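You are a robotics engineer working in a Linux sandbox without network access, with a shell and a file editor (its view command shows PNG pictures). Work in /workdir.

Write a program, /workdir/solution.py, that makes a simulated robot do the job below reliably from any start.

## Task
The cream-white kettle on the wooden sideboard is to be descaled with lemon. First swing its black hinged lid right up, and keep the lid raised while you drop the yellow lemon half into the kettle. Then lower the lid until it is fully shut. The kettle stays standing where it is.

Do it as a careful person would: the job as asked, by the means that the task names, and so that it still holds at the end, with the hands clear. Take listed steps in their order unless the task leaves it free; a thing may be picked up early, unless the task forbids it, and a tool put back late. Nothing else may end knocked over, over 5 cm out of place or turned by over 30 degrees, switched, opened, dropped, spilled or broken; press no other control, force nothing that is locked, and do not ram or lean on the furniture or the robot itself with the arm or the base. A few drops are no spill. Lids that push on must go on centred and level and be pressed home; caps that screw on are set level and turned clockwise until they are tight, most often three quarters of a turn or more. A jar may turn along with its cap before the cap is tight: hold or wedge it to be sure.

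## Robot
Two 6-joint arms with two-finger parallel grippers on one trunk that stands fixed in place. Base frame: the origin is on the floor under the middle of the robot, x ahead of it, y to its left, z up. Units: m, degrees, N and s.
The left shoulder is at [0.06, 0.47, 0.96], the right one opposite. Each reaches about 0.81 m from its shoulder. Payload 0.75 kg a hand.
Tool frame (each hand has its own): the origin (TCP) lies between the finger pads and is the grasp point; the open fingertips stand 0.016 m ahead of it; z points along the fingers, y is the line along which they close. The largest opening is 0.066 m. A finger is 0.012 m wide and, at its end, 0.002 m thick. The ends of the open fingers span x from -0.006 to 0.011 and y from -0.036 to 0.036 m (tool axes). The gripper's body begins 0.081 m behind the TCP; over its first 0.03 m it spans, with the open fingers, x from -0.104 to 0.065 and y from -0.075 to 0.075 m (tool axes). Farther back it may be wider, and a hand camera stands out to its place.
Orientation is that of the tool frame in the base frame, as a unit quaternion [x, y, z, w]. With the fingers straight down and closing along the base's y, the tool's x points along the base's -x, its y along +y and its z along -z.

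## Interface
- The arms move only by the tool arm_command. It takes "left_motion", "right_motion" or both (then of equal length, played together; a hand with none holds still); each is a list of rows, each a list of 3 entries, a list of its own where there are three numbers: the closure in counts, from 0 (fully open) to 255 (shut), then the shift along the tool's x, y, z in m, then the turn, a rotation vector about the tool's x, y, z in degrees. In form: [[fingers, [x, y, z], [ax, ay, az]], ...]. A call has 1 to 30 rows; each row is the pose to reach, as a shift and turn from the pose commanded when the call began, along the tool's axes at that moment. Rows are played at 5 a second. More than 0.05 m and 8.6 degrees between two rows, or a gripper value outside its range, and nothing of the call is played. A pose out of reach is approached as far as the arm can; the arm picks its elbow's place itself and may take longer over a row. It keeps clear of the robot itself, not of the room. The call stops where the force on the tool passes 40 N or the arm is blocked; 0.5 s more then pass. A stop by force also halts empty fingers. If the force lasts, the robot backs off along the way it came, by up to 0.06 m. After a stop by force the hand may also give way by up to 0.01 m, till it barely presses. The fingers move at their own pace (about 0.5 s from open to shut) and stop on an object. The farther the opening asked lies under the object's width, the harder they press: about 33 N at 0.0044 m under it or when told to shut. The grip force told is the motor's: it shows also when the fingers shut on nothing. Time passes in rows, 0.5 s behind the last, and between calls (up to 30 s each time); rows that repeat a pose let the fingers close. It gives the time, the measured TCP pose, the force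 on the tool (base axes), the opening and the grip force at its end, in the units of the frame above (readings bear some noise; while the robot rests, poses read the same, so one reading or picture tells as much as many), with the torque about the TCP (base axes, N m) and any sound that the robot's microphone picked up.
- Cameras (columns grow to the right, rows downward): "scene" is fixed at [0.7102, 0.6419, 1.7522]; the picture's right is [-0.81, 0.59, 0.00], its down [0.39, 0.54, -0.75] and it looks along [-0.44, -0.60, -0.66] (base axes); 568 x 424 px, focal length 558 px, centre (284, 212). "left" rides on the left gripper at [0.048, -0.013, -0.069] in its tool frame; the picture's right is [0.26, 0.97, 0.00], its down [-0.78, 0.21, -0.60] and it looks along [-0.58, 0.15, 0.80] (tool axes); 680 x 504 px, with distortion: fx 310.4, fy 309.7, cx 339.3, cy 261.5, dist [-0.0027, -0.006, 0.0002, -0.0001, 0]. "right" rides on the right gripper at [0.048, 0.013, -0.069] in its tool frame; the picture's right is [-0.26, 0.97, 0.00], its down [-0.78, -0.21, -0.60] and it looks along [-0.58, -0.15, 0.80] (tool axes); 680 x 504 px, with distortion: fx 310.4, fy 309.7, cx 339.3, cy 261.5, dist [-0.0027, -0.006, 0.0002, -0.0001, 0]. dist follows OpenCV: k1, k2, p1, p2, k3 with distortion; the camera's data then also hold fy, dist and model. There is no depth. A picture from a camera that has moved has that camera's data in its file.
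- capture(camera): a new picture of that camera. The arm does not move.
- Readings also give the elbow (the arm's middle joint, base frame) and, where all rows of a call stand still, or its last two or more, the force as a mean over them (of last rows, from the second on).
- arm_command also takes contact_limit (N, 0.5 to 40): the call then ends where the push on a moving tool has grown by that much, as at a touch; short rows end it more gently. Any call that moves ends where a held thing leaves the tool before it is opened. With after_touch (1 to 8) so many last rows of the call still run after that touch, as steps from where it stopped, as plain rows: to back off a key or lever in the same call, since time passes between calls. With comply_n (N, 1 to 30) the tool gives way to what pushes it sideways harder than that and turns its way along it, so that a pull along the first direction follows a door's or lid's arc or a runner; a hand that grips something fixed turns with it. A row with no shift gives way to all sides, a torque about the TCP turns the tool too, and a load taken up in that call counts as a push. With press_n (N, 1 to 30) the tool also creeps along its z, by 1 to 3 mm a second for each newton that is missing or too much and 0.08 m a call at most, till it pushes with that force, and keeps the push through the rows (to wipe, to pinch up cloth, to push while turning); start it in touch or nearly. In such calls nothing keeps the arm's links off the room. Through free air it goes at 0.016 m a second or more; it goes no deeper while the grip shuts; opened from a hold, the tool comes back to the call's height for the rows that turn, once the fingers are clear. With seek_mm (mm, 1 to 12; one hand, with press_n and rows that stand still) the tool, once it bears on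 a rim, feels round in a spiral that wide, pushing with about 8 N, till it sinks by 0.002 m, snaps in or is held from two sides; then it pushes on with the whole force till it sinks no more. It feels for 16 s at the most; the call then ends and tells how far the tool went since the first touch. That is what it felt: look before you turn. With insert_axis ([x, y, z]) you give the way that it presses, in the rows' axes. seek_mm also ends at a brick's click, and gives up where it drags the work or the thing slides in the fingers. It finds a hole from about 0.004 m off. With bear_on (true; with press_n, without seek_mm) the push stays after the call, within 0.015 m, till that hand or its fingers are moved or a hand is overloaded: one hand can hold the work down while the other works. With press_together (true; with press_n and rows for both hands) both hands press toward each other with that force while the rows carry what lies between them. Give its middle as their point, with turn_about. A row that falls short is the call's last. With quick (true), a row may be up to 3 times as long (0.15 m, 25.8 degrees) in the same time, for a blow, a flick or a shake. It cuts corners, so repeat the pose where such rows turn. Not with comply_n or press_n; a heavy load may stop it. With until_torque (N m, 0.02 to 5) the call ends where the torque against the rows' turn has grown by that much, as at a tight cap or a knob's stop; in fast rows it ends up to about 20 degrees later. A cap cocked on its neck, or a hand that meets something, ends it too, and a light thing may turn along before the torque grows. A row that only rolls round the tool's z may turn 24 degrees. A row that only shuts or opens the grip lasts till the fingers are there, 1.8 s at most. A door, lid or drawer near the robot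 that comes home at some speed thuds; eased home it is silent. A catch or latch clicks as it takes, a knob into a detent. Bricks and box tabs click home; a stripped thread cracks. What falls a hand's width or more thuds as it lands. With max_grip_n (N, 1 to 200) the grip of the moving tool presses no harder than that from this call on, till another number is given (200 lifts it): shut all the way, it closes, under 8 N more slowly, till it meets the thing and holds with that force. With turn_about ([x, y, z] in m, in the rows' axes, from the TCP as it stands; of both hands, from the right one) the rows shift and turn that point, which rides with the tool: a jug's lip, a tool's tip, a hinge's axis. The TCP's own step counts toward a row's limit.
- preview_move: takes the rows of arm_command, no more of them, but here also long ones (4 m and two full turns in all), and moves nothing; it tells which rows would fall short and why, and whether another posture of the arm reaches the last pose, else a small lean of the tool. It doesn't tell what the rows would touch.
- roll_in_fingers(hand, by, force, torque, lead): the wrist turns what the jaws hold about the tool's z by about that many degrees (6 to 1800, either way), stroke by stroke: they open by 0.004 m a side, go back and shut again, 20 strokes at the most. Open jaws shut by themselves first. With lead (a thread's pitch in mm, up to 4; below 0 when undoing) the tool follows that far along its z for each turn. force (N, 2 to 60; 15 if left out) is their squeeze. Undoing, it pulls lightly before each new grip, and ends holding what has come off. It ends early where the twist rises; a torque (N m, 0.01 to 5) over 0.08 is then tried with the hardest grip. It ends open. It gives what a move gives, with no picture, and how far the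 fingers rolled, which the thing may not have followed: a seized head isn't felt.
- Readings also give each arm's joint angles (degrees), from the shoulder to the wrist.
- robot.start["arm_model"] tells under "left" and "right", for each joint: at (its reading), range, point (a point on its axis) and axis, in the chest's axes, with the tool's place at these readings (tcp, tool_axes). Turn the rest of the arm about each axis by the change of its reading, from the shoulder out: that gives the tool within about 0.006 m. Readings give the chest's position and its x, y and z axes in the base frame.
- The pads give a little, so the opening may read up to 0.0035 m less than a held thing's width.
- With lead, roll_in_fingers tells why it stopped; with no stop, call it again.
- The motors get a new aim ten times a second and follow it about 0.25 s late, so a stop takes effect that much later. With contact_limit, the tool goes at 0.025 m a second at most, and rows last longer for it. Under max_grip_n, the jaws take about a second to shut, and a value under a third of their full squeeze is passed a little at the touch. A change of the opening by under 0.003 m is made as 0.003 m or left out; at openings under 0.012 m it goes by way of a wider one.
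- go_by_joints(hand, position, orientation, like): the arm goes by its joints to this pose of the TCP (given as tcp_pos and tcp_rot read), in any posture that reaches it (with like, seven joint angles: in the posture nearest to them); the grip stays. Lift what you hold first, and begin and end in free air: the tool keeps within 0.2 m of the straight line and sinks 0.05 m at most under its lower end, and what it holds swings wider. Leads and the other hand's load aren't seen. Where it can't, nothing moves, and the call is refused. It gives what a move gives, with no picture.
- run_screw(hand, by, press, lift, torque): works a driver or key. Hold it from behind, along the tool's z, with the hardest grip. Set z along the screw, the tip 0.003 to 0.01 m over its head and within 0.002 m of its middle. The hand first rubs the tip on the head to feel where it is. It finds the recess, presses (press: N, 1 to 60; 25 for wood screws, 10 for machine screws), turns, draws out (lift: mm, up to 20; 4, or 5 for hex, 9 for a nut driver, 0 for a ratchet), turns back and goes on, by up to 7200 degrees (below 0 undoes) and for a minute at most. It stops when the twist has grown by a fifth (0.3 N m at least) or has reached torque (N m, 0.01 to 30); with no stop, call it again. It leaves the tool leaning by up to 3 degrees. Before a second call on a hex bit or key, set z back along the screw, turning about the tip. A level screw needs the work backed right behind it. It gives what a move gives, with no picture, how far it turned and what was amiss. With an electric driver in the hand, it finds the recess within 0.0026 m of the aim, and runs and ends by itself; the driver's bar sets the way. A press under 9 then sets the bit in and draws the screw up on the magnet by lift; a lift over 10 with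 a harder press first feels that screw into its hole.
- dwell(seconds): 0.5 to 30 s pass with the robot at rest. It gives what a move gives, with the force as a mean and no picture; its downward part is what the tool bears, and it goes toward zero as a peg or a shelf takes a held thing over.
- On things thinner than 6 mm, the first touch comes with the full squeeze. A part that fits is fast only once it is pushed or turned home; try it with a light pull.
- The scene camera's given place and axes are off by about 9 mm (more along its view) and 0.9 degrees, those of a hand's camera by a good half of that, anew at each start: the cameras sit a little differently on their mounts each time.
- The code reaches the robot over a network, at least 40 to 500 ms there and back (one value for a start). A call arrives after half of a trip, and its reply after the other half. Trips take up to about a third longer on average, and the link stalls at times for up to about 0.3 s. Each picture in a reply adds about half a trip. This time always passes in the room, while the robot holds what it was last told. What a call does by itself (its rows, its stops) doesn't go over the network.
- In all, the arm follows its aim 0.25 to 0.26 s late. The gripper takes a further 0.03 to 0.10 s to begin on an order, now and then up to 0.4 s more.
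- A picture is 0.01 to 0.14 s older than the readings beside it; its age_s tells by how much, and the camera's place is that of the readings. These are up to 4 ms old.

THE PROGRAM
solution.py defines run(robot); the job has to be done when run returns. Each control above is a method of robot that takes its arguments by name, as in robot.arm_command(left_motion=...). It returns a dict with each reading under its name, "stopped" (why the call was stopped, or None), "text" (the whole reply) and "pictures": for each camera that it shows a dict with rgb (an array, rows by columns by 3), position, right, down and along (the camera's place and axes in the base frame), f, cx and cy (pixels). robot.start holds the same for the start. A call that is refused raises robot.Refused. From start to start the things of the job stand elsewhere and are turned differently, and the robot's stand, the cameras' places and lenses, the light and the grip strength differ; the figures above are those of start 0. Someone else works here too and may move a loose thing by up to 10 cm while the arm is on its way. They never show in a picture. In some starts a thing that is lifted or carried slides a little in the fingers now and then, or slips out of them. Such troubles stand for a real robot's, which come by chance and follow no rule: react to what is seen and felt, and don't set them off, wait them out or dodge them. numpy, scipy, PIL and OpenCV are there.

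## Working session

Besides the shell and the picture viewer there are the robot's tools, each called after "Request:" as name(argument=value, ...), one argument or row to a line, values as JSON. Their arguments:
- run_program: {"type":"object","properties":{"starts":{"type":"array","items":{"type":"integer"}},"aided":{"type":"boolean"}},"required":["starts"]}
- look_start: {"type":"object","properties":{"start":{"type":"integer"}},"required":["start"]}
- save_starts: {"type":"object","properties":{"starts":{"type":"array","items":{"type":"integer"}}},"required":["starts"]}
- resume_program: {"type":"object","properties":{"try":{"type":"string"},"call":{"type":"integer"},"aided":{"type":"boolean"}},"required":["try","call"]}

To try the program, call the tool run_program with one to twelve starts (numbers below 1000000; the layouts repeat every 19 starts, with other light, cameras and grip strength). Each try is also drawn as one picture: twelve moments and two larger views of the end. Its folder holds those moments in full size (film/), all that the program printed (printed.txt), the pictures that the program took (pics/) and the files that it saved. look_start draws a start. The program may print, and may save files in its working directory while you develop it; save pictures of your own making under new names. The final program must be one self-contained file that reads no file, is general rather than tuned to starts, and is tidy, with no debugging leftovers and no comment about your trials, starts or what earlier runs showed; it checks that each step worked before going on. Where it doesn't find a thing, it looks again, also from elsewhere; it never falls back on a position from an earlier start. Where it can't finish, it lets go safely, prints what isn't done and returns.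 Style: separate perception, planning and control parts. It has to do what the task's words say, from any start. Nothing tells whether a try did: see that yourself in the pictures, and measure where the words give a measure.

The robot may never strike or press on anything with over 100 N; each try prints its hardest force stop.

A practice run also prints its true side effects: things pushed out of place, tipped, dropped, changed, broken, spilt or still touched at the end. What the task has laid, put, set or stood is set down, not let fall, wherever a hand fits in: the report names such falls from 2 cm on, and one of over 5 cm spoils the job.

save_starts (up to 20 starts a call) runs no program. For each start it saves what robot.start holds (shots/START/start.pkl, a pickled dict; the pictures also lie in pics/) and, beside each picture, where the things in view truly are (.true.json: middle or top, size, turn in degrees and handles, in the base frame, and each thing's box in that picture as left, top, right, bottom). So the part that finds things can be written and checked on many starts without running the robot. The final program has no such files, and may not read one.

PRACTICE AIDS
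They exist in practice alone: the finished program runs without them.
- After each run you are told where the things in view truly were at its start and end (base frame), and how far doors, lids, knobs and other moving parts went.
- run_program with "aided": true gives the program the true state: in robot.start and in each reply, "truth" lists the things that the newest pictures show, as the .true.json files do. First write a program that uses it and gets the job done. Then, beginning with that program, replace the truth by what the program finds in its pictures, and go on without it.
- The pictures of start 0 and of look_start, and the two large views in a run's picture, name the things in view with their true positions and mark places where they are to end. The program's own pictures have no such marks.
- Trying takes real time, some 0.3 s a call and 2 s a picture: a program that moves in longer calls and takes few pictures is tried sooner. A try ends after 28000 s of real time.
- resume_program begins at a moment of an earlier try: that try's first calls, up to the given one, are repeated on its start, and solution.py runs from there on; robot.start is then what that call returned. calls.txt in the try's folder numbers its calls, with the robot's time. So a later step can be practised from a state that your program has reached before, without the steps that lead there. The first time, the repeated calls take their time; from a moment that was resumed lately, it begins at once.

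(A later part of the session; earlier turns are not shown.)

View /tmp/m.png

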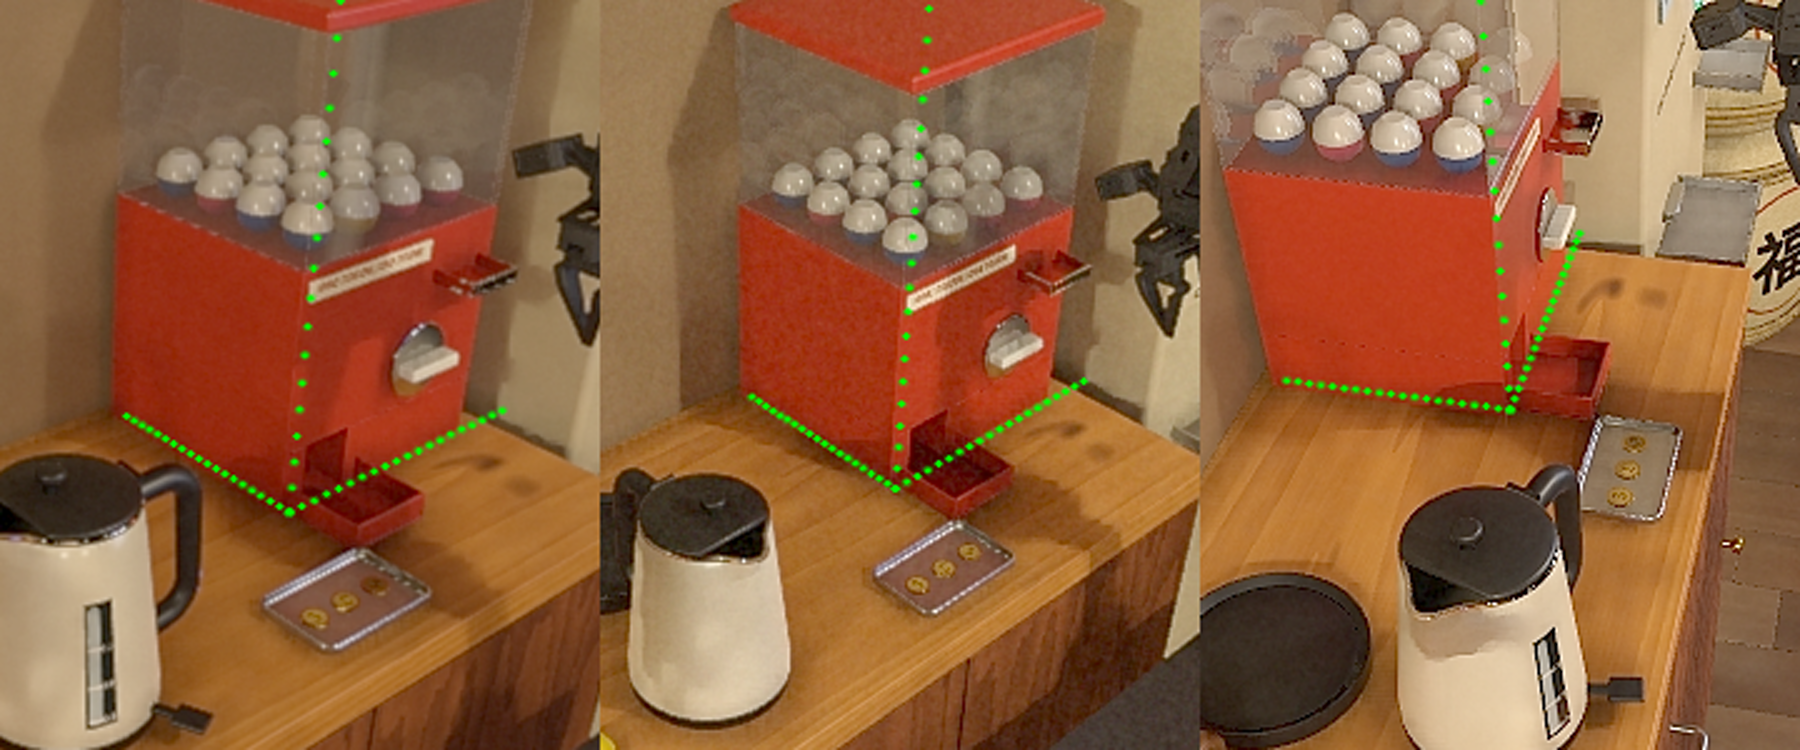

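```bash
cd /workdir; wc -l src/*; cat build.sh; cat src/1_geometry.py src/2_perception.py
```

```text
  170 src/1_geometry.py
  445 src/2_perception.py
  162 src/3_planning.py
  191 src/4_control.py
  274 src/5_task.py
 1242 total
cd /workdir; cat src/[0-9]_*.py > solution.py; [ "$1" = dev ] && cat dev/wrap.py >> solution.py; python3 -m py_compile solution.py && wc -l solution.py
"""Descale the kettle: one hand holds the lid up by its knob, the other drops the lemon half in.

Poses are 4 x 4 matrices, lengths metres, angles degrees. The kettle's frame stands on the
sideboard under the middle of the body, with x toward the hinge and the handle, and z up.
"""
from collections import namedtuple
from itertools import product

import cv2
import numpy as np
from scipy.optimize import least_squares
from scipy.spatial.distance import cdist
from scipy.spatial.transform import Rotation

# ----------------------------------------------------------------------------------------------
# Geometry: the things, the hand and the arm
# ----------------------------------------------------------------------------------------------

X, Y, Z = np.eye(3)

TOP_HEIGHT = 0.9
RIM_RADIUS, RIM_HEIGHT = 0.0564, 0.1945
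LID_RADIUS, LID_HEIGHT, LID_FRONT = 0.0561, 0.199, -0.0398
HINGE = np.array([0.0625, 0.0, 0.199])
KNOB = np.array([-0.0111, 0.0, 0.2217])
KNOB_RADIUS = 0.0117
LID_OPEN = 82.0
LEMON_RADIUS = 0.029

OPENING = 0.066
TIP_AHEAD = 0.016
UPPER_ARM, FOREARM, HAND_LENGTH, UPPER_ARM_BEND = 0.30585, 0.3, 0.1997, 11.227
SHOULDER = {"left": np.array([0.06, 0.47, 0.96]), "right": np.array([0.06, -0.47, 0.96])}
SENSE = {"left": -1.0, "right": 1.0}
JOINT_LOW = np.array([-175.0, -104.0, 2.0, -175.0, -105.0, -175.0])
JOINT_HIGH = np.array([175.0, 70.0, 178.0, 175.0, 126.0, 175.0])


def unit(v):
    return v / np.maximum(np.linalg.norm(v, axis=-1, keepdims=True), 1e-12)


def dot(a, b):
    return (a * b).sum(-1)


def ring(degrees):
    """Level unit vectors at these bearings."""
    a = np.radians(degrees)
    return np.stack([np.cos(a), np.sin(a), 0 * a], -1)


def bearing(v):
    return np.degrees(np.arctan2(v[1], v[0]))


def wrap(degrees):
    return (degrees + 180) % 360 - 180


def turn(vector):
    """The rotation matrix of a rotation vector."""
    return cv2.Rodrigues(np.radians(np.asarray(vector, float)))[0]


def turn_of(matrix):
    return Rotation.from_matrix(matrix[:3, :3]).as_rotvec(degrees=True)


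def pose(axes=np.eye(3), place=(0, 0, 0)):
    result = np.eye(4)
    result[:3, :3], result[:3, 3] = axes, place
    return result


def inverse(a):
    return pose(a[:3, :3].T, -a[:3, :3].T @ a[:3, 3])


def carry(a, points):
    return points @ a[:3, :3].T + a[:3, 3]


def shifted(a, shift):
    return pose(a[:3, :3], a[:3, 3] + shift)


def turned_about(point, vector):
    axes = turn(vector)
    return pose(axes, point - axes @ point)


def between(a, b, share):
    axes = a[:3, :3] @ turn(share * turn_of(inverse(a) @ b))
    return pose(axes, a[:3, 3] + share * (b[:3, 3] - a[:3, 3]))


def gap(a, b):
    """The distance and the angle between two poses."""
    return np.linalg.norm(a[:3, 3] - b[:3, 3]), np.linalg.norm(turn_of(inverse(a) @ b))


def pointing(heading, dip, roll=0.0):
    """Tool axes for fingers that point along a heading and dip; with no roll the camera is on top."""
    return turn(heading * Z) @ turn((90 + dip) * Y) @ turn((180 + roll) * Z)


def lid_swing(angle):
    return turned_about(HINGE, angle * Y)


def body_radius(height):
    return np.minimum(0.0813 - 0.108 * height, 0.078)


def rim_curve(degrees):
    """Points of the rim, and how far each belongs to the spout."""
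    spout = np.exp(-np.abs(wrap(degrees - 180) / 14.7) ** 1.5)[:, None]
    return ring(degrees) * (RIM_RADIUS + 0.0188 * spout) + (RIM_HEIGHT + 0.0036 * spout) * Z, spout[:, 0]


def handle_curve():
    far, top, bottom, bend = 0.1243, 0.1784, 0.0396, 0.0322
    arc = np.radians(np.linspace(10, 80, 5))
    x = np.r_[np.linspace(0.072, far - bend, 4), far - bend + bend * np.sin(arc), np.full(10, far),
              far - bend + bend * np.cos(arc), far - bend, 0.086]
    z = np.r_[np.full(4, top), top - bend + bend * np.cos(arc), np.linspace(top - bend, bottom + bend, 10),
              bottom + bend - bend * np.sin(arc), bottom, bottom]
    return np.stack([x, 0 * x, z], 1)


def tool_pose(side, joints):
    waist, shoulder, elbow, forearm_roll, wrist, roll = joints
    sense = SENSE[side]
    base = turn(sense * waist * Z)
    upper = base @ turn((shoulder + UPPER_ARM_BEND) * Y)
    lower = base @ turn((shoulder + elbow) * Y)
    hand = lower @ turn(sense * forearm_roll * Z) @ turn(wrist * Y) @ turn(sense * roll * Z)
    return pose(hand, SHOULDER[side] + UPPER_ARM * upper[:, 2] + FOREARM * lower[:, 2] + HAND_LENGTH * hand[:, 2])


def wrist_place(tool):
    return tool[:3, 3] - HAND_LENGTH * tool[:3, 2]


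def stretch(side, tool):
    return np.linalg.norm(wrist_place(tool) - SHOULDER[side])


def joints_for(side, tool, flipped=False):
    """The joint angles for a tool pose, elbow up, with the wrist bent one way or the other.

    A pose out of reach gives the nearly stretched arm that points at it.
    """
    to_wrist = wrist_place(tool) - SHOULDER[side]
    span = np.clip(np.linalg.norm(to_wrist), 0.05, UPPER_ARM + FOREARM - 0.002)
    bend = np.degrees(np.arccos((span ** 2 - UPPER_ARM ** 2 - FOREARM ** 2) / (2 * UPPER_ARM * FOREARM)))
    lift = np.degrees(np.arccos((span ** 2 + UPPER_ARM ** 2 - FOREARM ** 2) / (2 * UPPER_ARM * span)))
    lean = np.degrees(np.arctan2(np.hypot(*to_wrist[:2]), to_wrist[2])) - lift
    waist = bearing(to_wrist)
    hand = (turn(waist * Z) @ turn((lean + bend) * Y)).T @ tool[:3, :3]
    way = -1.0 if flipped else 1.0
    forearm_roll = bearing(way * hand[:2, 2])
    wrist = way * np.degrees(np.arccos(np.clip(hand[2, 2], -1, 1)))
    roll = bearing(way * hand[2, :2] * [-1, 1])
    sense = SENSE[side]
    return np.array([sense * waist, lean - UPPER_ARM_BEND, bend + UPPER_ARM_BEND,
                     sense * forearm_roll, wrist, sense * roll])


# ----------------------------------------------------------------------------------------------
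# Perception: outlines of known shapes are laid on the pictures' edges
# ----------------------------------------------------------------------------------------------

# The step in colour (red, green, blue) across an edge, from the thing outward.
DARK = (0.6, 0.3, 0.1)
CREAM = (-0.1, -0.3, -0.6)
YELLOW = (0.5, -1.3, 0.8)
FAINT = (0.0, 0.0, 0.0)

Outline = namedtuple("Outline", "points tangents outward step")
Fit = namedtuple("Fit", "camera support count")


class Picture:
    """A picture with its lens, its camera's given pose and a mask of what the fingers leave free."""

    def __init__(self, data):
        self.rgb = np.asarray(data["rgb"])[..., :3].astype(np.float32) / 255
        u, _, vt = np.linalg.svd(np.array([data["right"], data["down"], data["along"]], float).T)
        self.pose = pose(u @ vt, data["position"])
        self.focal = np.array([data["f"], data.get("fy", data["f"])], float)
        self.centre = np.array([data["cx"], data["cy"]], float)
        self.radial = np.asarray(data.get("dist", (0, 0)), float)[:2]
        self.tone = cv2.GaussianBlur(np.sqrt(self.rgb), (0, 0), 0.8)
        self.free = np.zeros(self.rgb.shape[:2], np.float32)
        self.free[4:-4, 4:-4] = 1

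    def bulge(self, flat):
        r2 = np.minimum(dot(flat, flat), 3)[..., None]
        return 1 + self.radial[0] * r2 + self.radial[1] * r2 ** 2

    def project(self, camera, points):
        local = (points - camera[:3, 3]) @ camera[:3, :3]
        flat = local[..., :2] / np.maximum(local[..., 2:], 1e-3)
        return flat * self.bulge(flat) * self.focal + self.centre

    def ray(self, camera, pixel):
        flat = (np.asarray(pixel, float) - self.centre) / self.focal
        return camera[:3, :3] @ unit(np.r_[flat / self.bulge(flat), 1.0])

    def trace(self, camera, outline):
        """The outline's pixels and their outward normals."""
        pixels = self.project(camera, outline.points)
        normals = unit(self.project(camera, outline.points + 1e-4 * outline.tangents) - pixels)[:, ::-1] * [1, -1]
        outward = self.project(camera, outline.points + 1e-4 * outline.outward) - pixels
        return pixels, normals * np.sign(dot(normals, outward))[:, None]

    def hide_fingers(self, mount, opening):
        for sign in (-1, 1):
            _, lower, upper = (self.project(mount, edge) for edge in finger_edges(opening, sign))
            ways = [unit(edge[-1] - edge[0]) for edge in (lower, upper)]
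            corners = np.array([lower[0] + 2000 * ways[0], lower[0] - 6 * ways[0],
                                upper[0] - 6 * ways[1], upper[0] + 2000 * ways[1]]).astype(np.int32)
            cv2.fillPoly(self.free, [corners], 0)
            cv2.polylines(self.free, [corners], True, 0, 12)


def sample(image, pixels):
    pixels = np.clip(pixels, -10, 2000).astype(np.float32)
    shape = pixels.shape[:-1]
    pixels = pixels.reshape(-1, shape[-1], 2)
    values = cv2.remap(image, pixels[..., 0], pixels[..., 1], cv2.INTER_LINEAR, borderMode=cv2.BORDER_REPLICATE)
    return values.reshape(shape + image.shape[2:])


def stroke(points, outward, step, keep=True):
    """A piece of outline along a run of points."""
    parts = (points, unit(np.gradient(points, axis=0)), np.broadcast_to(outward, points.shape),
             np.broadcast_to(step, points.shape))
    return Outline(*(part[np.broadcast_to(keep, len(points))] for part in parts))


def tube_stroke(line, radius, eye, toward, step, keep=True, inward=False):
    """The edge of a tube round a line as seen from the eye, on the side that `toward` names."""
    across = unit(np.cross(np.gradient(line, axis=0), eye - line))
    across *= np.sign(dot(across, toward))[:, None]
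    return stroke(line + radius * across, -across if inward else across, step, keep)


def joined(strokes):
    return Outline(*(np.vstack(parts) for parts in zip(*strokes)))


def kept(outline, keep):
    return Outline(*(part[keep] for part in outline))


def moved(outline, by):
    axes = by[:3, :3].T
    return Outline(carry(by, outline.points), outline.tangents @ axes, outline.outward @ axes, outline.step)


def finger_edges(opening, sign):
    """A finger's tip, lower inner and upper outer edge, in the tool frame."""
    top = np.array([0.0088, opening / 2 - 0.0002, TIP_AHEAD])
    bottom = top - 0.0097 * X
    back = np.linspace(0.003, 0.05, 24)[:, None]
    edges = (np.linspace(top, bottom, 8)[1:-1], bottom + back * [-0.351, 0.0945, -1],
             top + 0.002 * Y + 0.8 * back * [0.207, 0.414, -1])
    return [edge * [1, sign, 1] for edge in edges]


def finger_outline(_eye):
    return joined([stroke(edge, outward, DARK) for sign in (-1, 1)
                   for edge, outward in zip(finger_edges(OPENING, sign), (-sign * Y, -sign * Y, X + sign * Y))])


def unhidden(outline, eye):
    """The outline without what lies behind the kettle's body."""
    sight = outline.points[:, None] + unit(eye - outline.points)[:, None] * np.linspace(0.006, 0.25, 30)[:, None]
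    inside = np.hypot(sight[..., 0], sight[..., 1]) < body_radius(sight[..., 2]) - 0.002
    return kept(outline, ~(inside & (sight[..., 2] < RIM_HEIGHT)).any(1))


def body_outline(eye, lid_shut=False):
    """The kettle without its lid: sides, foot, rim, handle and water gauge."""
    heights = np.linspace(0.035, 0.185, 24)
    radii = body_radius(heights)
    grazing = (radii - 0.108 * (eye[2] - heights)) / np.hypot(*eye[:2])
    strokes = []
    for sign in (-1, 1):
        out = ring(bearing(eye) + sign * np.degrees(np.arccos(np.clip(grazing, -1, 1))))
        keep = (np.abs(grazing) < 0.95) & ((heights < 0.14) | (out[:, 0] > -0.5))
        strokes.append(stroke(out * radii[:, None] + heights[:, None] * Z, out, CREAM, keep))

    bearings = np.arange(-177.0, 180, 6)
    foot = 0.078 * ring(bearings) + 0.0162 * Z
    beside_switch = np.abs(bearings + 60) > 15
    strokes.append(stroke(foot, -Z, CREAM, (dot(ring(bearings), unit(eye - foot)) > 0.15) & beside_switch))

    bearings = np.arange(2.0, 360, 4)
    rim, spout = rim_curve(bearings)
    out = np.cross(unit(np.gradient(rim, axis=0)), Z)
    facing, beside_hinge = dot(out, unit(eye - rim)), np.abs(wrap(bearings)) > 21
    near = (facing > 0.15) & beside_hinge & (spout < 0.7)
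    far = ((facing < -0.1) | (spout > 0.7)) & beside_hinge & (spout > (0.1 if lid_shut else -1))
    strokes += [tube_stroke(rim, 0.002, eye, out, CREAM, near, inward=True),
                tube_stroke(rim, 0.002, eye, out, DARK, far)]

    handle = handle_curve()
    across = np.cross(unit(np.gradient(handle, axis=0)), unit(eye - handle))
    strokes += [tube_stroke(handle, 0.0108, eye, sign * across, DARK, dot(across, across) > 0.3) for sign in (-1, 1)]

    out = ring(-102.2)
    along = np.cross(Z, out)
    if dot(out, unit(eye - 0.07 * out - 0.09 * Z)) > 0.25:
        def gauge(sideways, height):
            return np.outer(body_radius(height) - 0.0009, out) + np.outer(sideways, along) + np.outer(height, Z)
        for sign, end in ((-1, 0.0333), (1, 0.1441)):
            strokes += [stroke(gauge(np.full(10, sign * 0.0123), np.linspace(0.042, 0.135, 10)), sign * along, DARK),
                        stroke(gauge(np.linspace(-0.007, 0.007, 3), np.full(3, end)), sign * Z, DARK)]
    return unhidden(joined(strokes), eye)


def lid_outline(eye, angle=0.0):
    """The lid at an opening angle: its round edge, its straight front edge and the knob."""
    swing = lid_swing(angle)
    local = carry(inverse(swing), eye)
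    raised = angle > 15
    out = ring(np.arange(-129.0, 130, 6))
    edge = LID_RADIUS * out + [0.0009, 0, LID_HEIGHT]
    keep = (out[:, 0] < 0.93) & (raised | (dot(out, local - edge) < 0))
    front = np.linspace([LID_FRONT, -0.035, LID_HEIGHT], [LID_FRONT, 0.035, LID_HEIGHT], 12)
    strokes = [tube_stroke(edge, 0.002, local, out, DARK, keep),
               tube_stroke(front, 0.002, local, -X, DARK if raised else FAINT)]
    if local[2] > LID_HEIGHT:
        sideways = unit(np.cross(local - KNOB, Z))
        bearings = np.arange(-54.0, 235, 12)
        out = ring(bearings)[:, :2] @ [sideways, np.cross(sideways, unit(local - KNOB))]
        level = out * [1, 1, 0]
        cap = KNOB + 0.0067 * level / np.sqrt(dot(level, level) + 0.003)[:, None] + 0.005 * out
        strokes.append(stroke(cap, out, FAINT))
    return moved(joined(strokes), swing)


def shut_outline(eye):
    return joined([body_outline(eye, lid_shut=True), lid_outline(eye)])


def open_outline(eye):
    return joined([body_outline(eye), lid_outline(eye, LID_OPEN)])


def lemon_outline(eye, up=Z):
    """The lemon half about the middle of its cut face, with its dome toward `up`."""
    distance = np.linalg.norm(eye)
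    sight = eye / distance
    circle = ring(np.arange(0.0, 360, 6))[:, :2]

    def round_about(axis):
        first = unit(np.cross(axis, [0.48, 0.6, 0.64]))
        return circle @ [first, np.cross(axis, first)]

    share = LEMON_RADIUS / distance
    dome = np.sqrt(1 - share ** 2) * round_about(sight) + share * sight
    cut = round_about(up)
    on_outline = (dot(cut, eye) > LEMON_RADIUS) == (dot(up, eye) > 0)
    return joined([stroke(LEMON_RADIUS * dome, dome, YELLOW, dot(dome, up) > 0),
                   stroke(LEMON_RADIUS * cut, cut, YELLOW, on_outline)])


def nearest_edges(picture, pixels, normals, step, reach):
    """For each pixel the offset of the best edge along its normal, and that edge's weight (0 to 1)."""
    offsets = np.arange(-reach - 1, reach + 1.01, 0.5)
    lines = pixels[:, None] + normals[:, None] * offsets[:, None]
    beside = normals[:, None, ::-1] * [1, -1]
    tones = sum(sample(picture.tone, lines + k * beside) for k in (-1, 0, 1)) / 3
    change, offsets = tones[:, 4:] - tones[:, :-4], offsets[2:-2]
    strength = np.where(step.any(1)[:, None], dot(change, step[:, None]), 2 * np.linalg.norm(change, axis=-1))
    best = np.clip((strength * np.exp(-0.6 * (offsets / reach) ** 2)).argmax(1), 1, len(offsets) - 2)
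    before, peak, after = (strength[np.arange(len(best)), best + k] for k in (-1, 0, 1))
    fraction = np.clip(0.5 * (before - after) / np.minimum(before - 2 * peak + after, -1e-6), -1, 1)
    return offsets[best] + 0.5 * fraction, np.clip((peak - 0.02) / 0.06, 0, 1)


def edge_scores(picture, camera, outline, shifts, blurred, width, full=0.1):
    """How well the outline lies on edges of the blurred picture, for each shift of the camera."""
    outline = kept(outline, outline.step.any(1))
    _, normals = picture.trace(camera, outline)
    pixels = picture.project(camera, outline.points - shifts[:, None])
    change = sample(blurred, pixels + width * normals) - sample(blurred, pixels - width * normals)
    return (np.tanh(dot(change, outline.step) / full) * sample(picture.free, pixels)).mean(1)


def grid(*axes):
    return np.stack(np.meshgrid(*axes), -1).reshape(-1, len(axes))


def search_outline(picture, camera, shape, middle, sideways, depth, steps=25, full=0.1):
    """Shift the camera across and along its line of sight to where the shape fits best."""
    sight = middle - camera[:3, 3]
    first = unit(np.cross(sight, camera[:3, 1]))
    across = np.linspace(-sideways, sideways, steps)
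    along = np.unique(np.linspace(-depth, depth, 9))
    shifts = grid(across, across, along) @ [first, unit(np.cross(sight, first)), unit(sight)]
    width = max(1.5, sideways / steps * picture.focal[0] / np.linalg.norm(sight))
    blurred = cv2.GaussianBlur(picture.tone, (0, 0), width)
    scores = edge_scores(picture, camera, shape(camera[:3, 3]), shifts, blurred, width, full)
    return shifted(camera, shifts[scores.argmax()])


def fit_outline(picture, camera, shape, pivot, loose, reaches):
    """Refine the camera's pose in the shape's frame. `loose` is the doubt about its place and axes."""
    doubt = np.repeat(loose, 3)
    change = np.zeros(6)

    def varied(by):
        return shifted(turned_about(pivot, (by * doubt)[3:]) @ camera, (by * doubt)[:3])

    def matches(reach):
        outline = shape(varied(change)[:3, 3])
        outline = kept(outline, sample(picture.free, picture.project(varied(change), outline.points)) > 0.5)
        if len(outline.points) < 10:
            return None
        pixels, normals = picture.trace(varied(change), outline)
        return (outline.points, pixels, normals) + nearest_edges(picture, pixels, normals, outline.step, reach)

    for reach in reaches:
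        found = matches(reach)
        if found is None:
            return Fit(camera, 0.0, 0)
        points, pixels, normals, offsets, weights = found

        def misfit(by):
            miss = dot(picture.project(varied(by), points) - pixels, normals) - offsets
            return np.r_[0.6 * weights * np.sign(miss) * np.sqrt(np.log1p((miss / max(0.7, reach / 6)) ** 2)), by]

        change = least_squares(misfit, change + 1e-3, max_nfev=15).x
    found = matches(4)
    if found is None:
        return Fit(camera, 0.0, 0)
    on_edge = (np.abs(found[3]) < 1.5) & (found[4] > 0.3)
    return Fit(varied(change), on_edge.mean(), on_edge.sum())


def merit(fit):
    """Outline points that lie on an edge count for a fit, the others against it."""
    return fit.count * (1.7 - 0.7 / max(fit.support, 0.01))


def find_mount(views, given):
    """The hand camera's true pose in the tool frame, from the open fingers in some of its pictures.

    The brightest of each pixel is taken, so that the dark fingers stand out all round.
    """
    picture = Picture(views[0])
    picture.tone = np.max([Picture(view).tone for view in views], axis=0)
    tips = TIP_AHEAD * Z

    def contrast(mount):
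        return edge_scores(picture, mount, finger_outline(None), np.zeros((1, 3)), picture.tone, 2.0, full=0.3)[0]

    mounts = []
    for nearer in np.linspace(-0.015, 0.015, 11):
        start = shifted(given, nearer * unit(tips - given[:3, 3]))
        start = search_outline(picture, start, finger_outline, tips, 0.016, 0.0, steps=33, full=0.3)
        mounts.append(fit_outline(picture, start, finger_outline, start[:3, 3], (0.005, 0.5), (8, 5, 3, 2)).camera)
    return max(mounts, key=contrast)


def find_kettle(picture, viewpoint):
    """The pose of the shut kettle anywhere on the sideboard, and the share of its outline seen."""
    def best_near(place, yaw, spread, steps, width, blurred):
        kettle = pose(turn(yaw * Z), place)
        camera = inverse(kettle) @ viewpoint
        shifts = grid(*[np.linspace(-spread, spread, steps)] * 2, [0.0])
        scores = edge_scores(picture, camera, shut_outline(camera[:3, 3]), -shifts @ kettle[:3, :3], blurred, width)
        return scores.max(), tuple(place + shifts[scores.argmax()])

    coarse, fine = (cv2.GaussianBlur(picture.tone, (0, 0), width) for width in (3.0, 1.2))
    blocks = grid(np.arange(0.27, 0.76, 0.12), np.arange(-0.42, 0.43, 0.12), [TOP_HEIGHT])
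    rough = sorted(max(best_near(block, yaw, 0.055, 12, 3.0, coarse) for yaw in range(0, 360, 45)) for block in blocks)
    fits = []
    for yaw in range(0, 360, 10):
        _, place = max(best_near(np.array(place), yaw, 0.02, 11, 1.5, fine) for _, place in rough[-2:])
        camera = inverse(pose(turn(yaw * Z), place)) @ viewpoint
        fits.append(fit_outline(picture, camera, shut_outline, 0.1 * Z, (0.02, 3.0), (5, 3, 3, 2)))
    fit = max(fits, key=merit)
    seen = viewpoint @ inverse(fit.camera)
    place = on_level(viewpoint[:3, 3], carry(seen, 0.1 * Z) - viewpoint[:3, 3], TOP_HEIGHT + 0.1)
    place = (place + carry(seen, 0.1 * Z)) / 2
    return pose(turn(bearing(seen[:, 0]) * Z), [*place[:2], TOP_HEIGHT]), fit.support if fit.count > 80 else 0.0


def on_level(eye, ray, height):
    return eye + ray * (height - eye[2]) / min(ray[2], -1e-6)


def fit_kettle(picture, camera, shape, doubt):
    """A hand camera's pose in the kettle's frame, from a guess that may be off by `doubt`."""
    middle = 0.17 * Z
    starts = [camera, search_outline(picture, camera, shape, middle, doubt, doubt / 2)]
    fits = [fit_outline(picture, start, shape, middle, (0.02, 3.0), (14, 10, 6, 4, 3, 3)) for start in starts]
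    return max(fits, key=merit)


def lid_angle(picture, camera, angles):
    """Of these angles the one at which the lid fits the picture best, and the share of its outline seen."""
    def share(angle):
        outline = lid_outline(camera[:3, 3], angle)
        outline = kept(outline, sample(picture.free, picture.project(camera, outline.points)) > 0.5)
        if len(outline.points) < 10:
            return 0.0
        offsets, weights = nearest_edges(picture, *picture.trace(camera, outline), outline.step, 3)
        return np.mean(weights * np.exp(-(offsets / 1.5) ** 2))

    shares = [share(angle) for angle in angles]
    return angles[int(np.argmax(shares))], max(shares)


def lid_gap(picture, camera):
    """The angle of a lid that is shut or nearly so, measured against the body alone."""
    body = fit_outline(picture, camera, lambda eye: body_outline(eye, lid_shut=True), 0.17 * Z, (0.02, 3.0), (6, 4, 3))
    return lid_angle(picture, body.camera, np.arange(-3.0, 10, 0.25))[0]


def yellow_mask(picture):
    hue, saturation, value = cv2.split(cv2.cvtColor(cv2.GaussianBlur(picture.rgb, (0, 0), 1.0), cv2.COLOR_RGB2HSV))
    return ((hue > 35) & (hue < 68) & (saturation > 0.6) & (value > 0.15)).astype(np.uint8)


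def yellow_share(picture, camera, points):
    """The share of these points, of those in view, that look yellow."""
    pixels = picture.project(camera, points)
    free = sample(picture.free, pixels)
    return (sample(yellow_mask(picture), pixels) * free).sum() / max(free.sum(), 1)


def mouth_points():
    return np.vstack([radius * ring(np.arange(0.0, 360, 0.2 / radius)) for radius in np.linspace(0.005, 0.05, 10)]) + RIM_HEIGHT * Z


def lemon_places(picture, camera):
    """Where yellow, round patches of the lemon's size lie on the sideboard; the likeliest first."""
    mask = cv2.morphologyEx(yellow_mask(picture), cv2.MORPH_OPEN, np.ones((3, 3)))
    eye, found = camera[:3, 3], []
    for contour in cv2.findContours(mask, cv2.RETR_EXTERNAL, cv2.CHAIN_APPROX_SIMPLE)[0]:
        moments = cv2.moments(cv2.convexHull(contour))
        if moments["m00"] < 60:
            continue
        ray = picture.ray(camera, np.array([moments["m10"], moments["m01"]]) / moments["m00"])
        place = on_level(eye, ray, TOP_HEIGHT + 0.008)
        radius = LEMON_RADIUS * picture.focal[0] / np.linalg.norm(place - eye)
        expected = np.pi * radius ** 2 * (1 - ray[2]) / 2 / dot(ray, camera[:3, 2]) ** 3
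        size = moments["m00"] / expected
        solid = cv2.contourArea(contour) / moments["m00"]
        if 0.3 < size < 1.8 and solid > 0.6 and 0.2 < place[0] < 0.85 and abs(place[1]) < 0.75:
            found.append((abs(np.log(size)) + 1 - solid, (*place[:2], TOP_HEIGHT)))
    return [np.array(place) for _, place in sorted(found)]


def fit_lemon(picture, camera, place):
    """The point at which to pinch the lemon, whichever way up it lies, and the share of its outline seen."""
    found = []
    for up, height in ((Z, 0.0), (-Z, LEMON_RADIUS)):
        def shape(eye):
            return lemon_outline(eye, up)

        start = search_outline(picture, shifted(camera, -place - height * Z), shape, 0.01 * up, 0.015, 0.03, steps=15)
        fit = fit_outline(picture, start, shape, np.zeros(3), (0.02, 0.01), (10, 6, 4, 3))
        foot = camera[:3, 3] - fit.camera[:3, 3] - height * Z
        support = fit.support if fit.count >= 20 else 0.0
        found.append((support - 8 * abs(foot[2] - TOP_HEIGHT), support, foot + 0.6 * height * Z))
    _, support, point = max(found, key=lambda f: f[0])
    return point, support


class ArmModel:
    """Ties an arm's joint readings to where its tool is in the room, from sightings of the kettle."""

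    DOUBT = np.r_[0.025, 0.025, 0.003, 0.5, 0.5, 2.0, np.full(6, 1.5)]

    def __init__(self, side):
        self.side = side
        self.base, self.offsets, self.sightings = np.eye(4), np.zeros(6), []

    def tool(self, joints):
        return self.base @ tool_pose(self.side, joints + self.offsets)

    def joints(self, tool, flipped):
        return joints_for(self.side, inverse(self.base) @ tool, flipped) - self.offsets

    def spare_reach(self, tool):
        return UPPER_ARM + FOREARM - stretch(self.side, inverse(self.base) @ tool)

    def add_sighting(self, joints, tool, landmark):
        """Refit the model. It is made truest at the landmark and for the newest sighting."""
        def adopt(scaled):
            values = scaled * self.DOUBT
            self.base, self.offsets = shifted(turned_about(landmark, values[3:6]), values[:3]), values[6:]

        def misfit(scaled):
            adopt(scaled)
            parts = [scaled]
            for age, (reading, seen) in enumerate(self.sightings):
                error = self.tool(reading) @ inverse(seen)
                parts += [(carry(error, landmark) - landmark) / (0.0006 + 0.001 * age), turn_of(error) / (0.7 + 0.2 * age)]
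            return np.concatenate(parts)

        surprise = carry(self.tool(joints) @ inverse(tool), landmark) - landmark
        self.sightings = [(joints, tool)] + (self.sightings[:5] if np.linalg.norm(surprise) < 0.012 else [])
        adopt(least_squares(misfit, np.full(12, 1e-3)).x)
```

```bash
cd /workdir; cat src/3_planning.py src/4_control.py
```

```text
# ----------------------------------------------------------------------------------------------
# Planning: hands and kettle are sets of balls (x, y, z, radius); the least strained pose is chosen
# ----------------------------------------------------------------------------------------------

KNOB_IN_HAND = np.array([0.001, 0.0, 0.008])
LEMON_IN_HAND = np.array([0.004, 0.0, TIP_AHEAD])
LEMON_HOVER = 0.13
DROP_POINT = np.array([-0.006, 0.0, RIM_HEIGHT + 0.035])


def balls(points, radius):
    return np.c_[points, np.broadcast_to(radius, len(points))]


def placed(at, some_balls):
    return balls(carry(at, some_balls[:, :3]), some_balls[:, 3])


def clearance(a, b):
    return (cdist(a[:, :3], b[:, :3]) - a[:, 3:] - b[:, 3]).min()


def hand_balls(opening):
    half = opening / 2
    pairs = np.array([(0.004, half + 0.003, 0.01, 0.006), (0.002, half + 0.008, -0.012, 0.012),
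                      (0.0, half + 0.013, -0.036, 0.019), (-0.003, half + 0.02, -0.065, 0.026),
                      (0.0, 0.045, -0.097, 0.03), (0.052, 0.013, -0.078, 0.018)])
    body = [(-0.0825, 0.0, -0.105, 0.03), (-0.045, 0.0, -0.118, 0.025), (0, 0, -0.14, 0.035), (0, 0, -0.19, 0.035)]
    return np.vstack([pairs, pairs * [1, -1, 1, 1], body])


def kettle_balls(lid_at):
    bearings = np.arange(0.0, 360, 15)
    wall = [balls((body_radius(height) - 0.02) * ring(bearings) + height * Z, 0.02)
            for height in np.linspace(0.02, 0.175, 9)]
    lid = np.vstack([radius * ring(bearings) + LID_HEIGHT * Z for radius in (0.025, LID_RADIUS - 0.003)])
    lid[:, 0] = np.maximum(lid[:, 0], LID_FRONT + 0.003)
    switch = [(0.055, -0.097, 0.022, 0.025)]
    return np.vstack(wall + [balls(rim_curve(bearings)[0], 0.003), balls(handle_curve(), 0.012), switch,
                             placed(lid_swing(lid_at), balls(lid, 0.005))])


def shortfall(value, wanted):
    """Zero while the value is as large as wanted, one where nothing is left of it."""
    return max(0.0, 1 - value / wanted) ** 2


def strain(model, tool, flipped):
    """Grows as a pose nears the end of the arm's reach, a joint's limit or the straight wrist; 1 is at it."""
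    joints = model.joints(tool, flipped)
    travel_left = np.minimum(joints - JOINT_LOW, JOINT_HIGH - joints).min()
    return (shortfall(model.spare_reach(tool) - 0.002, 0.015) + shortfall(travel_left - 3, 12)
            + shortfall(abs(joints[4]) - 8, 15))


def holding(point, in_hand, heading, dip, roll=0.0):
    """The tool pose that has this point at a place between its fingers."""
    axes = pointing(heading, dip, roll)
    return pose(axes, point - axes @ in_hand)


def stood_off(tool, back, up):
    """The tool pose drawn back level, against the way it points, and raised."""
    return shifted(tool, up * Z - back * ring(bearing(tool[:, 2])))


def plan_knob_grip(model, kettle, wrist_ways):
    """A grip on the knob, from the side, that can follow the lid up and then leaves the mouth free.

    Gives the tool pose in the kettle's frame and the way the wrist is bent for it.
    """
    hand = hand_balls(2 * KNOB_RADIUS)
    over_mouth = balls(DROP_POINT + np.outer([0.0, 0.04, 0.08], Z), 0.04)

    def cost(grip, dip, flipped):
        tools = [kettle @ lid_swing(angle) @ grip for angle in np.linspace(0, LID_OPEN, 4)]
        sideways = max(abs(wrist_place(tool)[1] - kettle[1, 3]) for tool in tools)
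        free = clearance(placed(lid_swing(LID_OPEN) @ grip, hand[hand[:, 2] < -0.08]), over_mouth)
        return (10 * max(strain(model, tool, flipped) for tool in tools) + 3 * shortfall(dip - 3, 8)
                + 2 * shortfall(free, 0.06) + shortfall(0.21 - sideways, 0.05) + 0.3 * (grip[0, 2] ** 2 + grip[2, 2] ** 2))

    options = []
    for flank, skew, dip, flipped in product((-90, 90), range(-40, 41, 4), (6, 8, 11, 15, 20, 25), wrist_ways):
        grip = holding(KNOB, KNOB_IN_HAND, flank + skew, dip)
        if model.spare_reach(kettle @ grip) > -0.05:
            options.append((cost(grip, dip, flipped), grip, flipped))
    return min(options, key=lambda option: option[0], default=(0, None, None))[1:]


def knob_approach(side, kettle, grip, share, back, up):
    """A pose on the way to the knob, turned by a share of the angle to the arm's own direction."""
    tool, knob = kettle @ grip, carry(kettle, KNOB)
    swing = share * wrap(bearing(knob - SHOULDER[side]) - bearing(tool[:, 2]))
    return turned_about(knob, swing * Z) @ stood_off(tool, back, up)


def plan_drop(model, kettle, obstacles, coming_from):
    """The tool pose that holds the lemon over the mouth, with the jaws level and the camera looking in."""
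    hand = hand_balls(OPENING)
    point = carry(kettle, DROP_POINT)
    outward = bearing(point - SHOULDER[model.side])

    def cost(tool, dip, roll):
        tools = (tool, drop_approach(tool))
        twist = model.joints(tool, False)[5] - model.joints(coming_from, False)[5]
        return (10 * max(strain(model, t, False) for t in tools) + ((dip - 40) / 40) ** 2 + (roll / 25) ** 2
                + (twist / 250) ** 2
                + 10 * shortfall(min(clearance(placed(t, hand), obstacles) for t in tools), 0.025))

    options = []
    for skew, dip, roll in product(range(-50, 51, 5), range(20, 56, 5), (-10, 0, 10)):
        tool = holding(point, LEMON_IN_HAND - 0.01 * Z, outward + skew, dip, roll)
        options.append((cost(tool, dip, roll), tool))
    return min(options, key=lambda option: option[0])[1]


def drop_approach(drop):
    return stood_off(drop, 0.07, 0.03)


def pinching(point, axes):
    """The tool pose whose fingertips come down to the point's level on both sides of it."""
    return pose(axes, point - axes @ LEMON_IN_HAND + 0.005 * abs(axes[2, 0]) * Z)


def plan_lemon_grip(model, point, kettle, obstacles):
    """The tool pose for taking the lemon from above. The jaws close across the sideboard, where there is room."""
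    hand = hand_balls(OPENING)
    inward = -90.0 * np.sign(point[1] - kettle[1, 3])

    def cost(tool, skew, dip):
        tools = [shifted(tool, height * Z) for height in np.linspace(0, LEMON_HOVER, 4)]
        return (10 * max(strain(model, t, False) for t in tools[:3]) + (skew / 60) ** 2 + ((dip - 100) / 30) ** 2
                + 10 * shortfall(min(clearance(placed(t, hand), obstacles) for t in tools), 0.025))

    options = []
    for skew, dip in product(range(-120, 121, 10), (50, 60, 70, 80, 90, 95, 100)):
        tool = pinching(point, pointing(inward + skew, dip))
        options.append((cost(tool, skew, dip), tool))
    return min(options, key=lambda option: option[0])[1]


def plan_route(model, start, end, obstacles):
    """Joint waypoints from start to end, with a detour where the direct way passes too near to something."""
    hand = np.vstack([hand_balls(OPENING), [*LEMON_IN_HAND, LEMON_RADIUS]])
    middle = model.tool((start + end) / 2)
    away = ring(bearing(middle[:3, 3] - obstacles[:, :3].mean(0)))

    def cost(via):
        steps = np.vstack([np.linspace(start, via, 8)[2:], np.linspace(via, end, 8)[1:-2]])
        room = min(clearance(placed(model.tool(joints), hand), obstacles) for joints in steps)
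        return 10 * shortfall(room, 0.04) + np.linalg.norm(via - (start + end) / 2) / 100

    detours = [model.joints(shifted(middle, out * away + up * Z), False) for out, up in product((0, 0.04, 0.08), repeat=2)]
    return [min([(start + end) / 2] + detours, key=cost), end]


def lookout(waist):
    """Joint angles that hold the hand high and drawn in, with its camera on the sideboard."""
    return np.array([waist, -35.0, 85.0, 0.0, 112.0, 0.0])


# ----------------------------------------------------------------------------------------------
# Control: joint paths with the joints' sag and friction made up for
# ----------------------------------------------------------------------------------------------

# The most that the tool moves (m) and turns (degrees) in one row.
ROW_LIMIT, BRISK, STEADY, GENTLE = (0.046, 8.0), (0.03, 6.0), (0.015, 4.0), (0.005, 2.5)
OPEN, SHUT = 0, 255
MOVING_JOINTS = [0, 1, 3, 4, 5, 6]


class Setback(Exception):
    """A step did not work."""


class Link:
    """The way to the robot. It keeps the newest readings and all sounds."""

    def __init__(self, robot):
        self.robot, self.readings, self.sounds = robot, dict(robot.start), []

    def call(self, name, **arguments):
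        try:
            reply = getattr(self.robot, name)(**arguments)
        except self.robot.Refused as refusal:
            raise Setback(f"{name} was refused: {refusal}") from refusal
        self.readings.update(reply)
        if reply.get("heard"):
            self.sounds.append(str(reply["heard"]))
        return reply

    def capture(self, camera):
        return self.call("capture", camera=camera)["pictures"][camera]

    def heard(self, sound):
        return any(sound in text for text in self.sounds)


class Arm:
    """One arm and its camera. A joint comes to rest at: command + sag - play * the way it last moved."""

    def __init__(self, link, side):
        self.link, self.side, self.model = link, side, ArmModel(side)
        self.closure = OPEN
        self.aim = self.command = self.joints
        self.sag, self.way = np.zeros(6), np.zeros(6)
        self.play = np.array([0.3, 0.9, 0.5, 0.4, 0.3, 0.2])
        self.finger_views = [link.readings["pictures"][side]]
        self.mount = self.given_mount = inverse(self.tool) @ Picture(self.finger_views[0]).pose

    @property
    def joints(self):
        return np.array(self.link.readings[f"{self.side}_joint angles"], float)[MOVING_JOINTS]

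    @property
    def width(self):
        return self.link.readings[f"{self.side}_grip_width"]

    @property
    def borne(self):
        """The upward force on the tool."""
        return self.link.readings[f"{self.side}_force"][2]

    def holds(self, narrowest, widest):
        return self.closure == SHUT and narrowest < self.width < widest

    @property
    def tool(self):
        return self.model.tool(self.joints)

    @property
    def flipped(self):
        return self.joints[4] < 0

    def look(self):
        """A picture of the hand's camera, and the camera's pose in the room."""
        data = self.link.capture(self.side)
        if self.closure == OPEN and len(self.finger_views) < 4:
            self.finger_views.append(data)
            self.mount = find_mount(self.finger_views, self.given_mount)
            note('mount', self.side, (self.mount - self.given_mount)[:3, 3] * 1000)
        picture = Picture(data)
        picture.hide_fingers(self.mount, self.width)
        return picture, self.tool @ self.mount

    def spaced(self, first, waypoints, pace):
        """The joint waypoints with as many more between them as the pace needs."""
        path = []
        for last in waypoints:
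            count = 1
            while True:
                steps = np.linspace(first, last, count + 1)
                tools = [tool_pose(self.side, joints) for joints in steps]
                excess = max(np.max(np.divide(gap(a, b), pace)) for a, b in zip(tools, tools[1:]))
                if excess <= 1:
                    break
                count = max(count + 1, int(count * excess))
            path += list(steps[1:])
            first = last
        return path

    def send(self, commands, **options):
        commands = self.spaced(self.command, commands, ROW_LIMIT)
        for first in range(0, len(commands), 20):
            batch = commands[first:first + 20]
            origin = inverse(tool_pose(self.side, self.command))
            steps = [origin @ tool_pose(self.side, joints) for joints in batch]
            rows = [[self.closure, step[:3, 3].tolist(), turn_of(step).tolist()] for step in steps]
            reply = self.link.call("arm_command", **{f"{self.side}_motion": rows}, **options)
            if reply["stopped"]:
                self.aim, self.command = self.joints, self.joints - self.sag
                raise Setback(f"the {self.side} arm was stopped: {reply['stopped']}")
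            self.command = batch[-1]

    def follow(self, waypoints, pace, free=True):
        """Pass the joint waypoints. A move through free air also corrects the sag and the play."""
        first = expected = self.joints if free else self.aim
        last_way, command, commands = self.way, self.command, []
        for joints in self.spaced(first, np.clip(waypoints, JOINT_LOW + 2, JOINT_HIGH - 2), pace):
            moves = np.abs(joints - expected) > 0.08
            self.way = np.where(moves, np.sign(joints - expected), self.way)
            expected = np.where(moves, joints, expected)
            command = np.where(moves, joints - self.sag + self.way * self.play, command)
            commands.append(command)
        self.aim = expected
        self.send(commands + [command])
        if free:
            surprise = np.where(expected != first, self.joints - expected, 0)
            turned_back = (self.way * last_way < 0) & (np.abs(expected - first).max() < 6)
            self.sag = self.sag + np.where(turned_back, surprise / 2, surprise)
            self.play = np.clip(self.play - turned_back * self.way * surprise / 2, 0, 2)

    def swing(self, *tools, pace=BRISK):
        """Go through these poses by the joints' shortest ways."""
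        self.follow([self.model.joints(tool, self.flipped) for tool in tools], pace)

    def line(self, tool, pace=STEADY, free=True):
        count = int(np.max(np.divide(gap(self.tool, tool), BRISK))) + 1
        tools = [between(self.tool, tool, (k + 1) / count) for k in range(count)]
        self.follow([self.model.joints(step, self.flipped) for step in tools], pace, free)

    def settle(self, tool, within=0.0015):
        for _ in range(4):
            distance, angle = gap(self.tool, tool)
            if distance < within and angle < 1000 * within:
                break
            self.line(tool, GENTLE)

    def learn_play(self):
        """Rock every joint a little, upward and back."""
        rest = self.joints
        for share in (0.5, 1.0, 0.5, 0.0):
            self.follow([rest + share * np.array([2.0, -3.0, -3.0, 4.0, 4.0, 4.0])], STEADY)

    def press_down(self, done, most):
        """Push straight down, harder step by step, until done() or the force `most`; then ease off.

        Each step takes the joints' shortfall for sag, so the push grows while the tool keeps its pose.
        """
        sag, play, rest, borne = self.sag, self.play, self.tool, self.borne
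        try:
            for _ in range(20):
                if done() or self.borne - borne > most:
                    break
                self.line(shifted(rest, (self.tool[2, 3] - rest[2, 3] - 0.006) * Z), GENTLE)
                self.play = play
                note("press", (self.tool - rest)[:3, 3] * 1000, gap(self.tool, rest)[1], self.link.readings[f"{self.side}_force"], self.width)
        finally:
            self.sag, self.play = sag, play
        self.aim = self.joints
        self.send(self.spaced(self.command, [self.joints - sag + self.way * play], STEADY))

    def bend_wrist(self, flipped, waist):
        """Draw the arm in high over the room's things, and bend the wrist the wanted way."""
        if flipped == self.flipped:
            return
        upright, over = np.array([waist, -30, 85, 0, 60, 0.0]), np.array([waist, -30, 85, -120, -50, -60.0])
        self.follow([upright if flipped else over], BRISK)
        joints = over if flipped else upright
        tool = tool_pose(self.side, joints)
        self.link.call("go_by_joints", hand=self.side, position=tool[:3, 3].tolist(),
                       orientation=Rotation.from_matrix(tool[:3, :3]).as_quat().tolist(),
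                       like=np.insert(joints, 2, 0.0).tolist())
        self.aim, self.command = self.joints, joints
        if flipped != self.flipped:
            raise Setback(f"the {self.side} wrist did not turn over")

    def grip(self, closure, **options):
        self.closure = closure
        self.send([self.command] * 4, **options)
```

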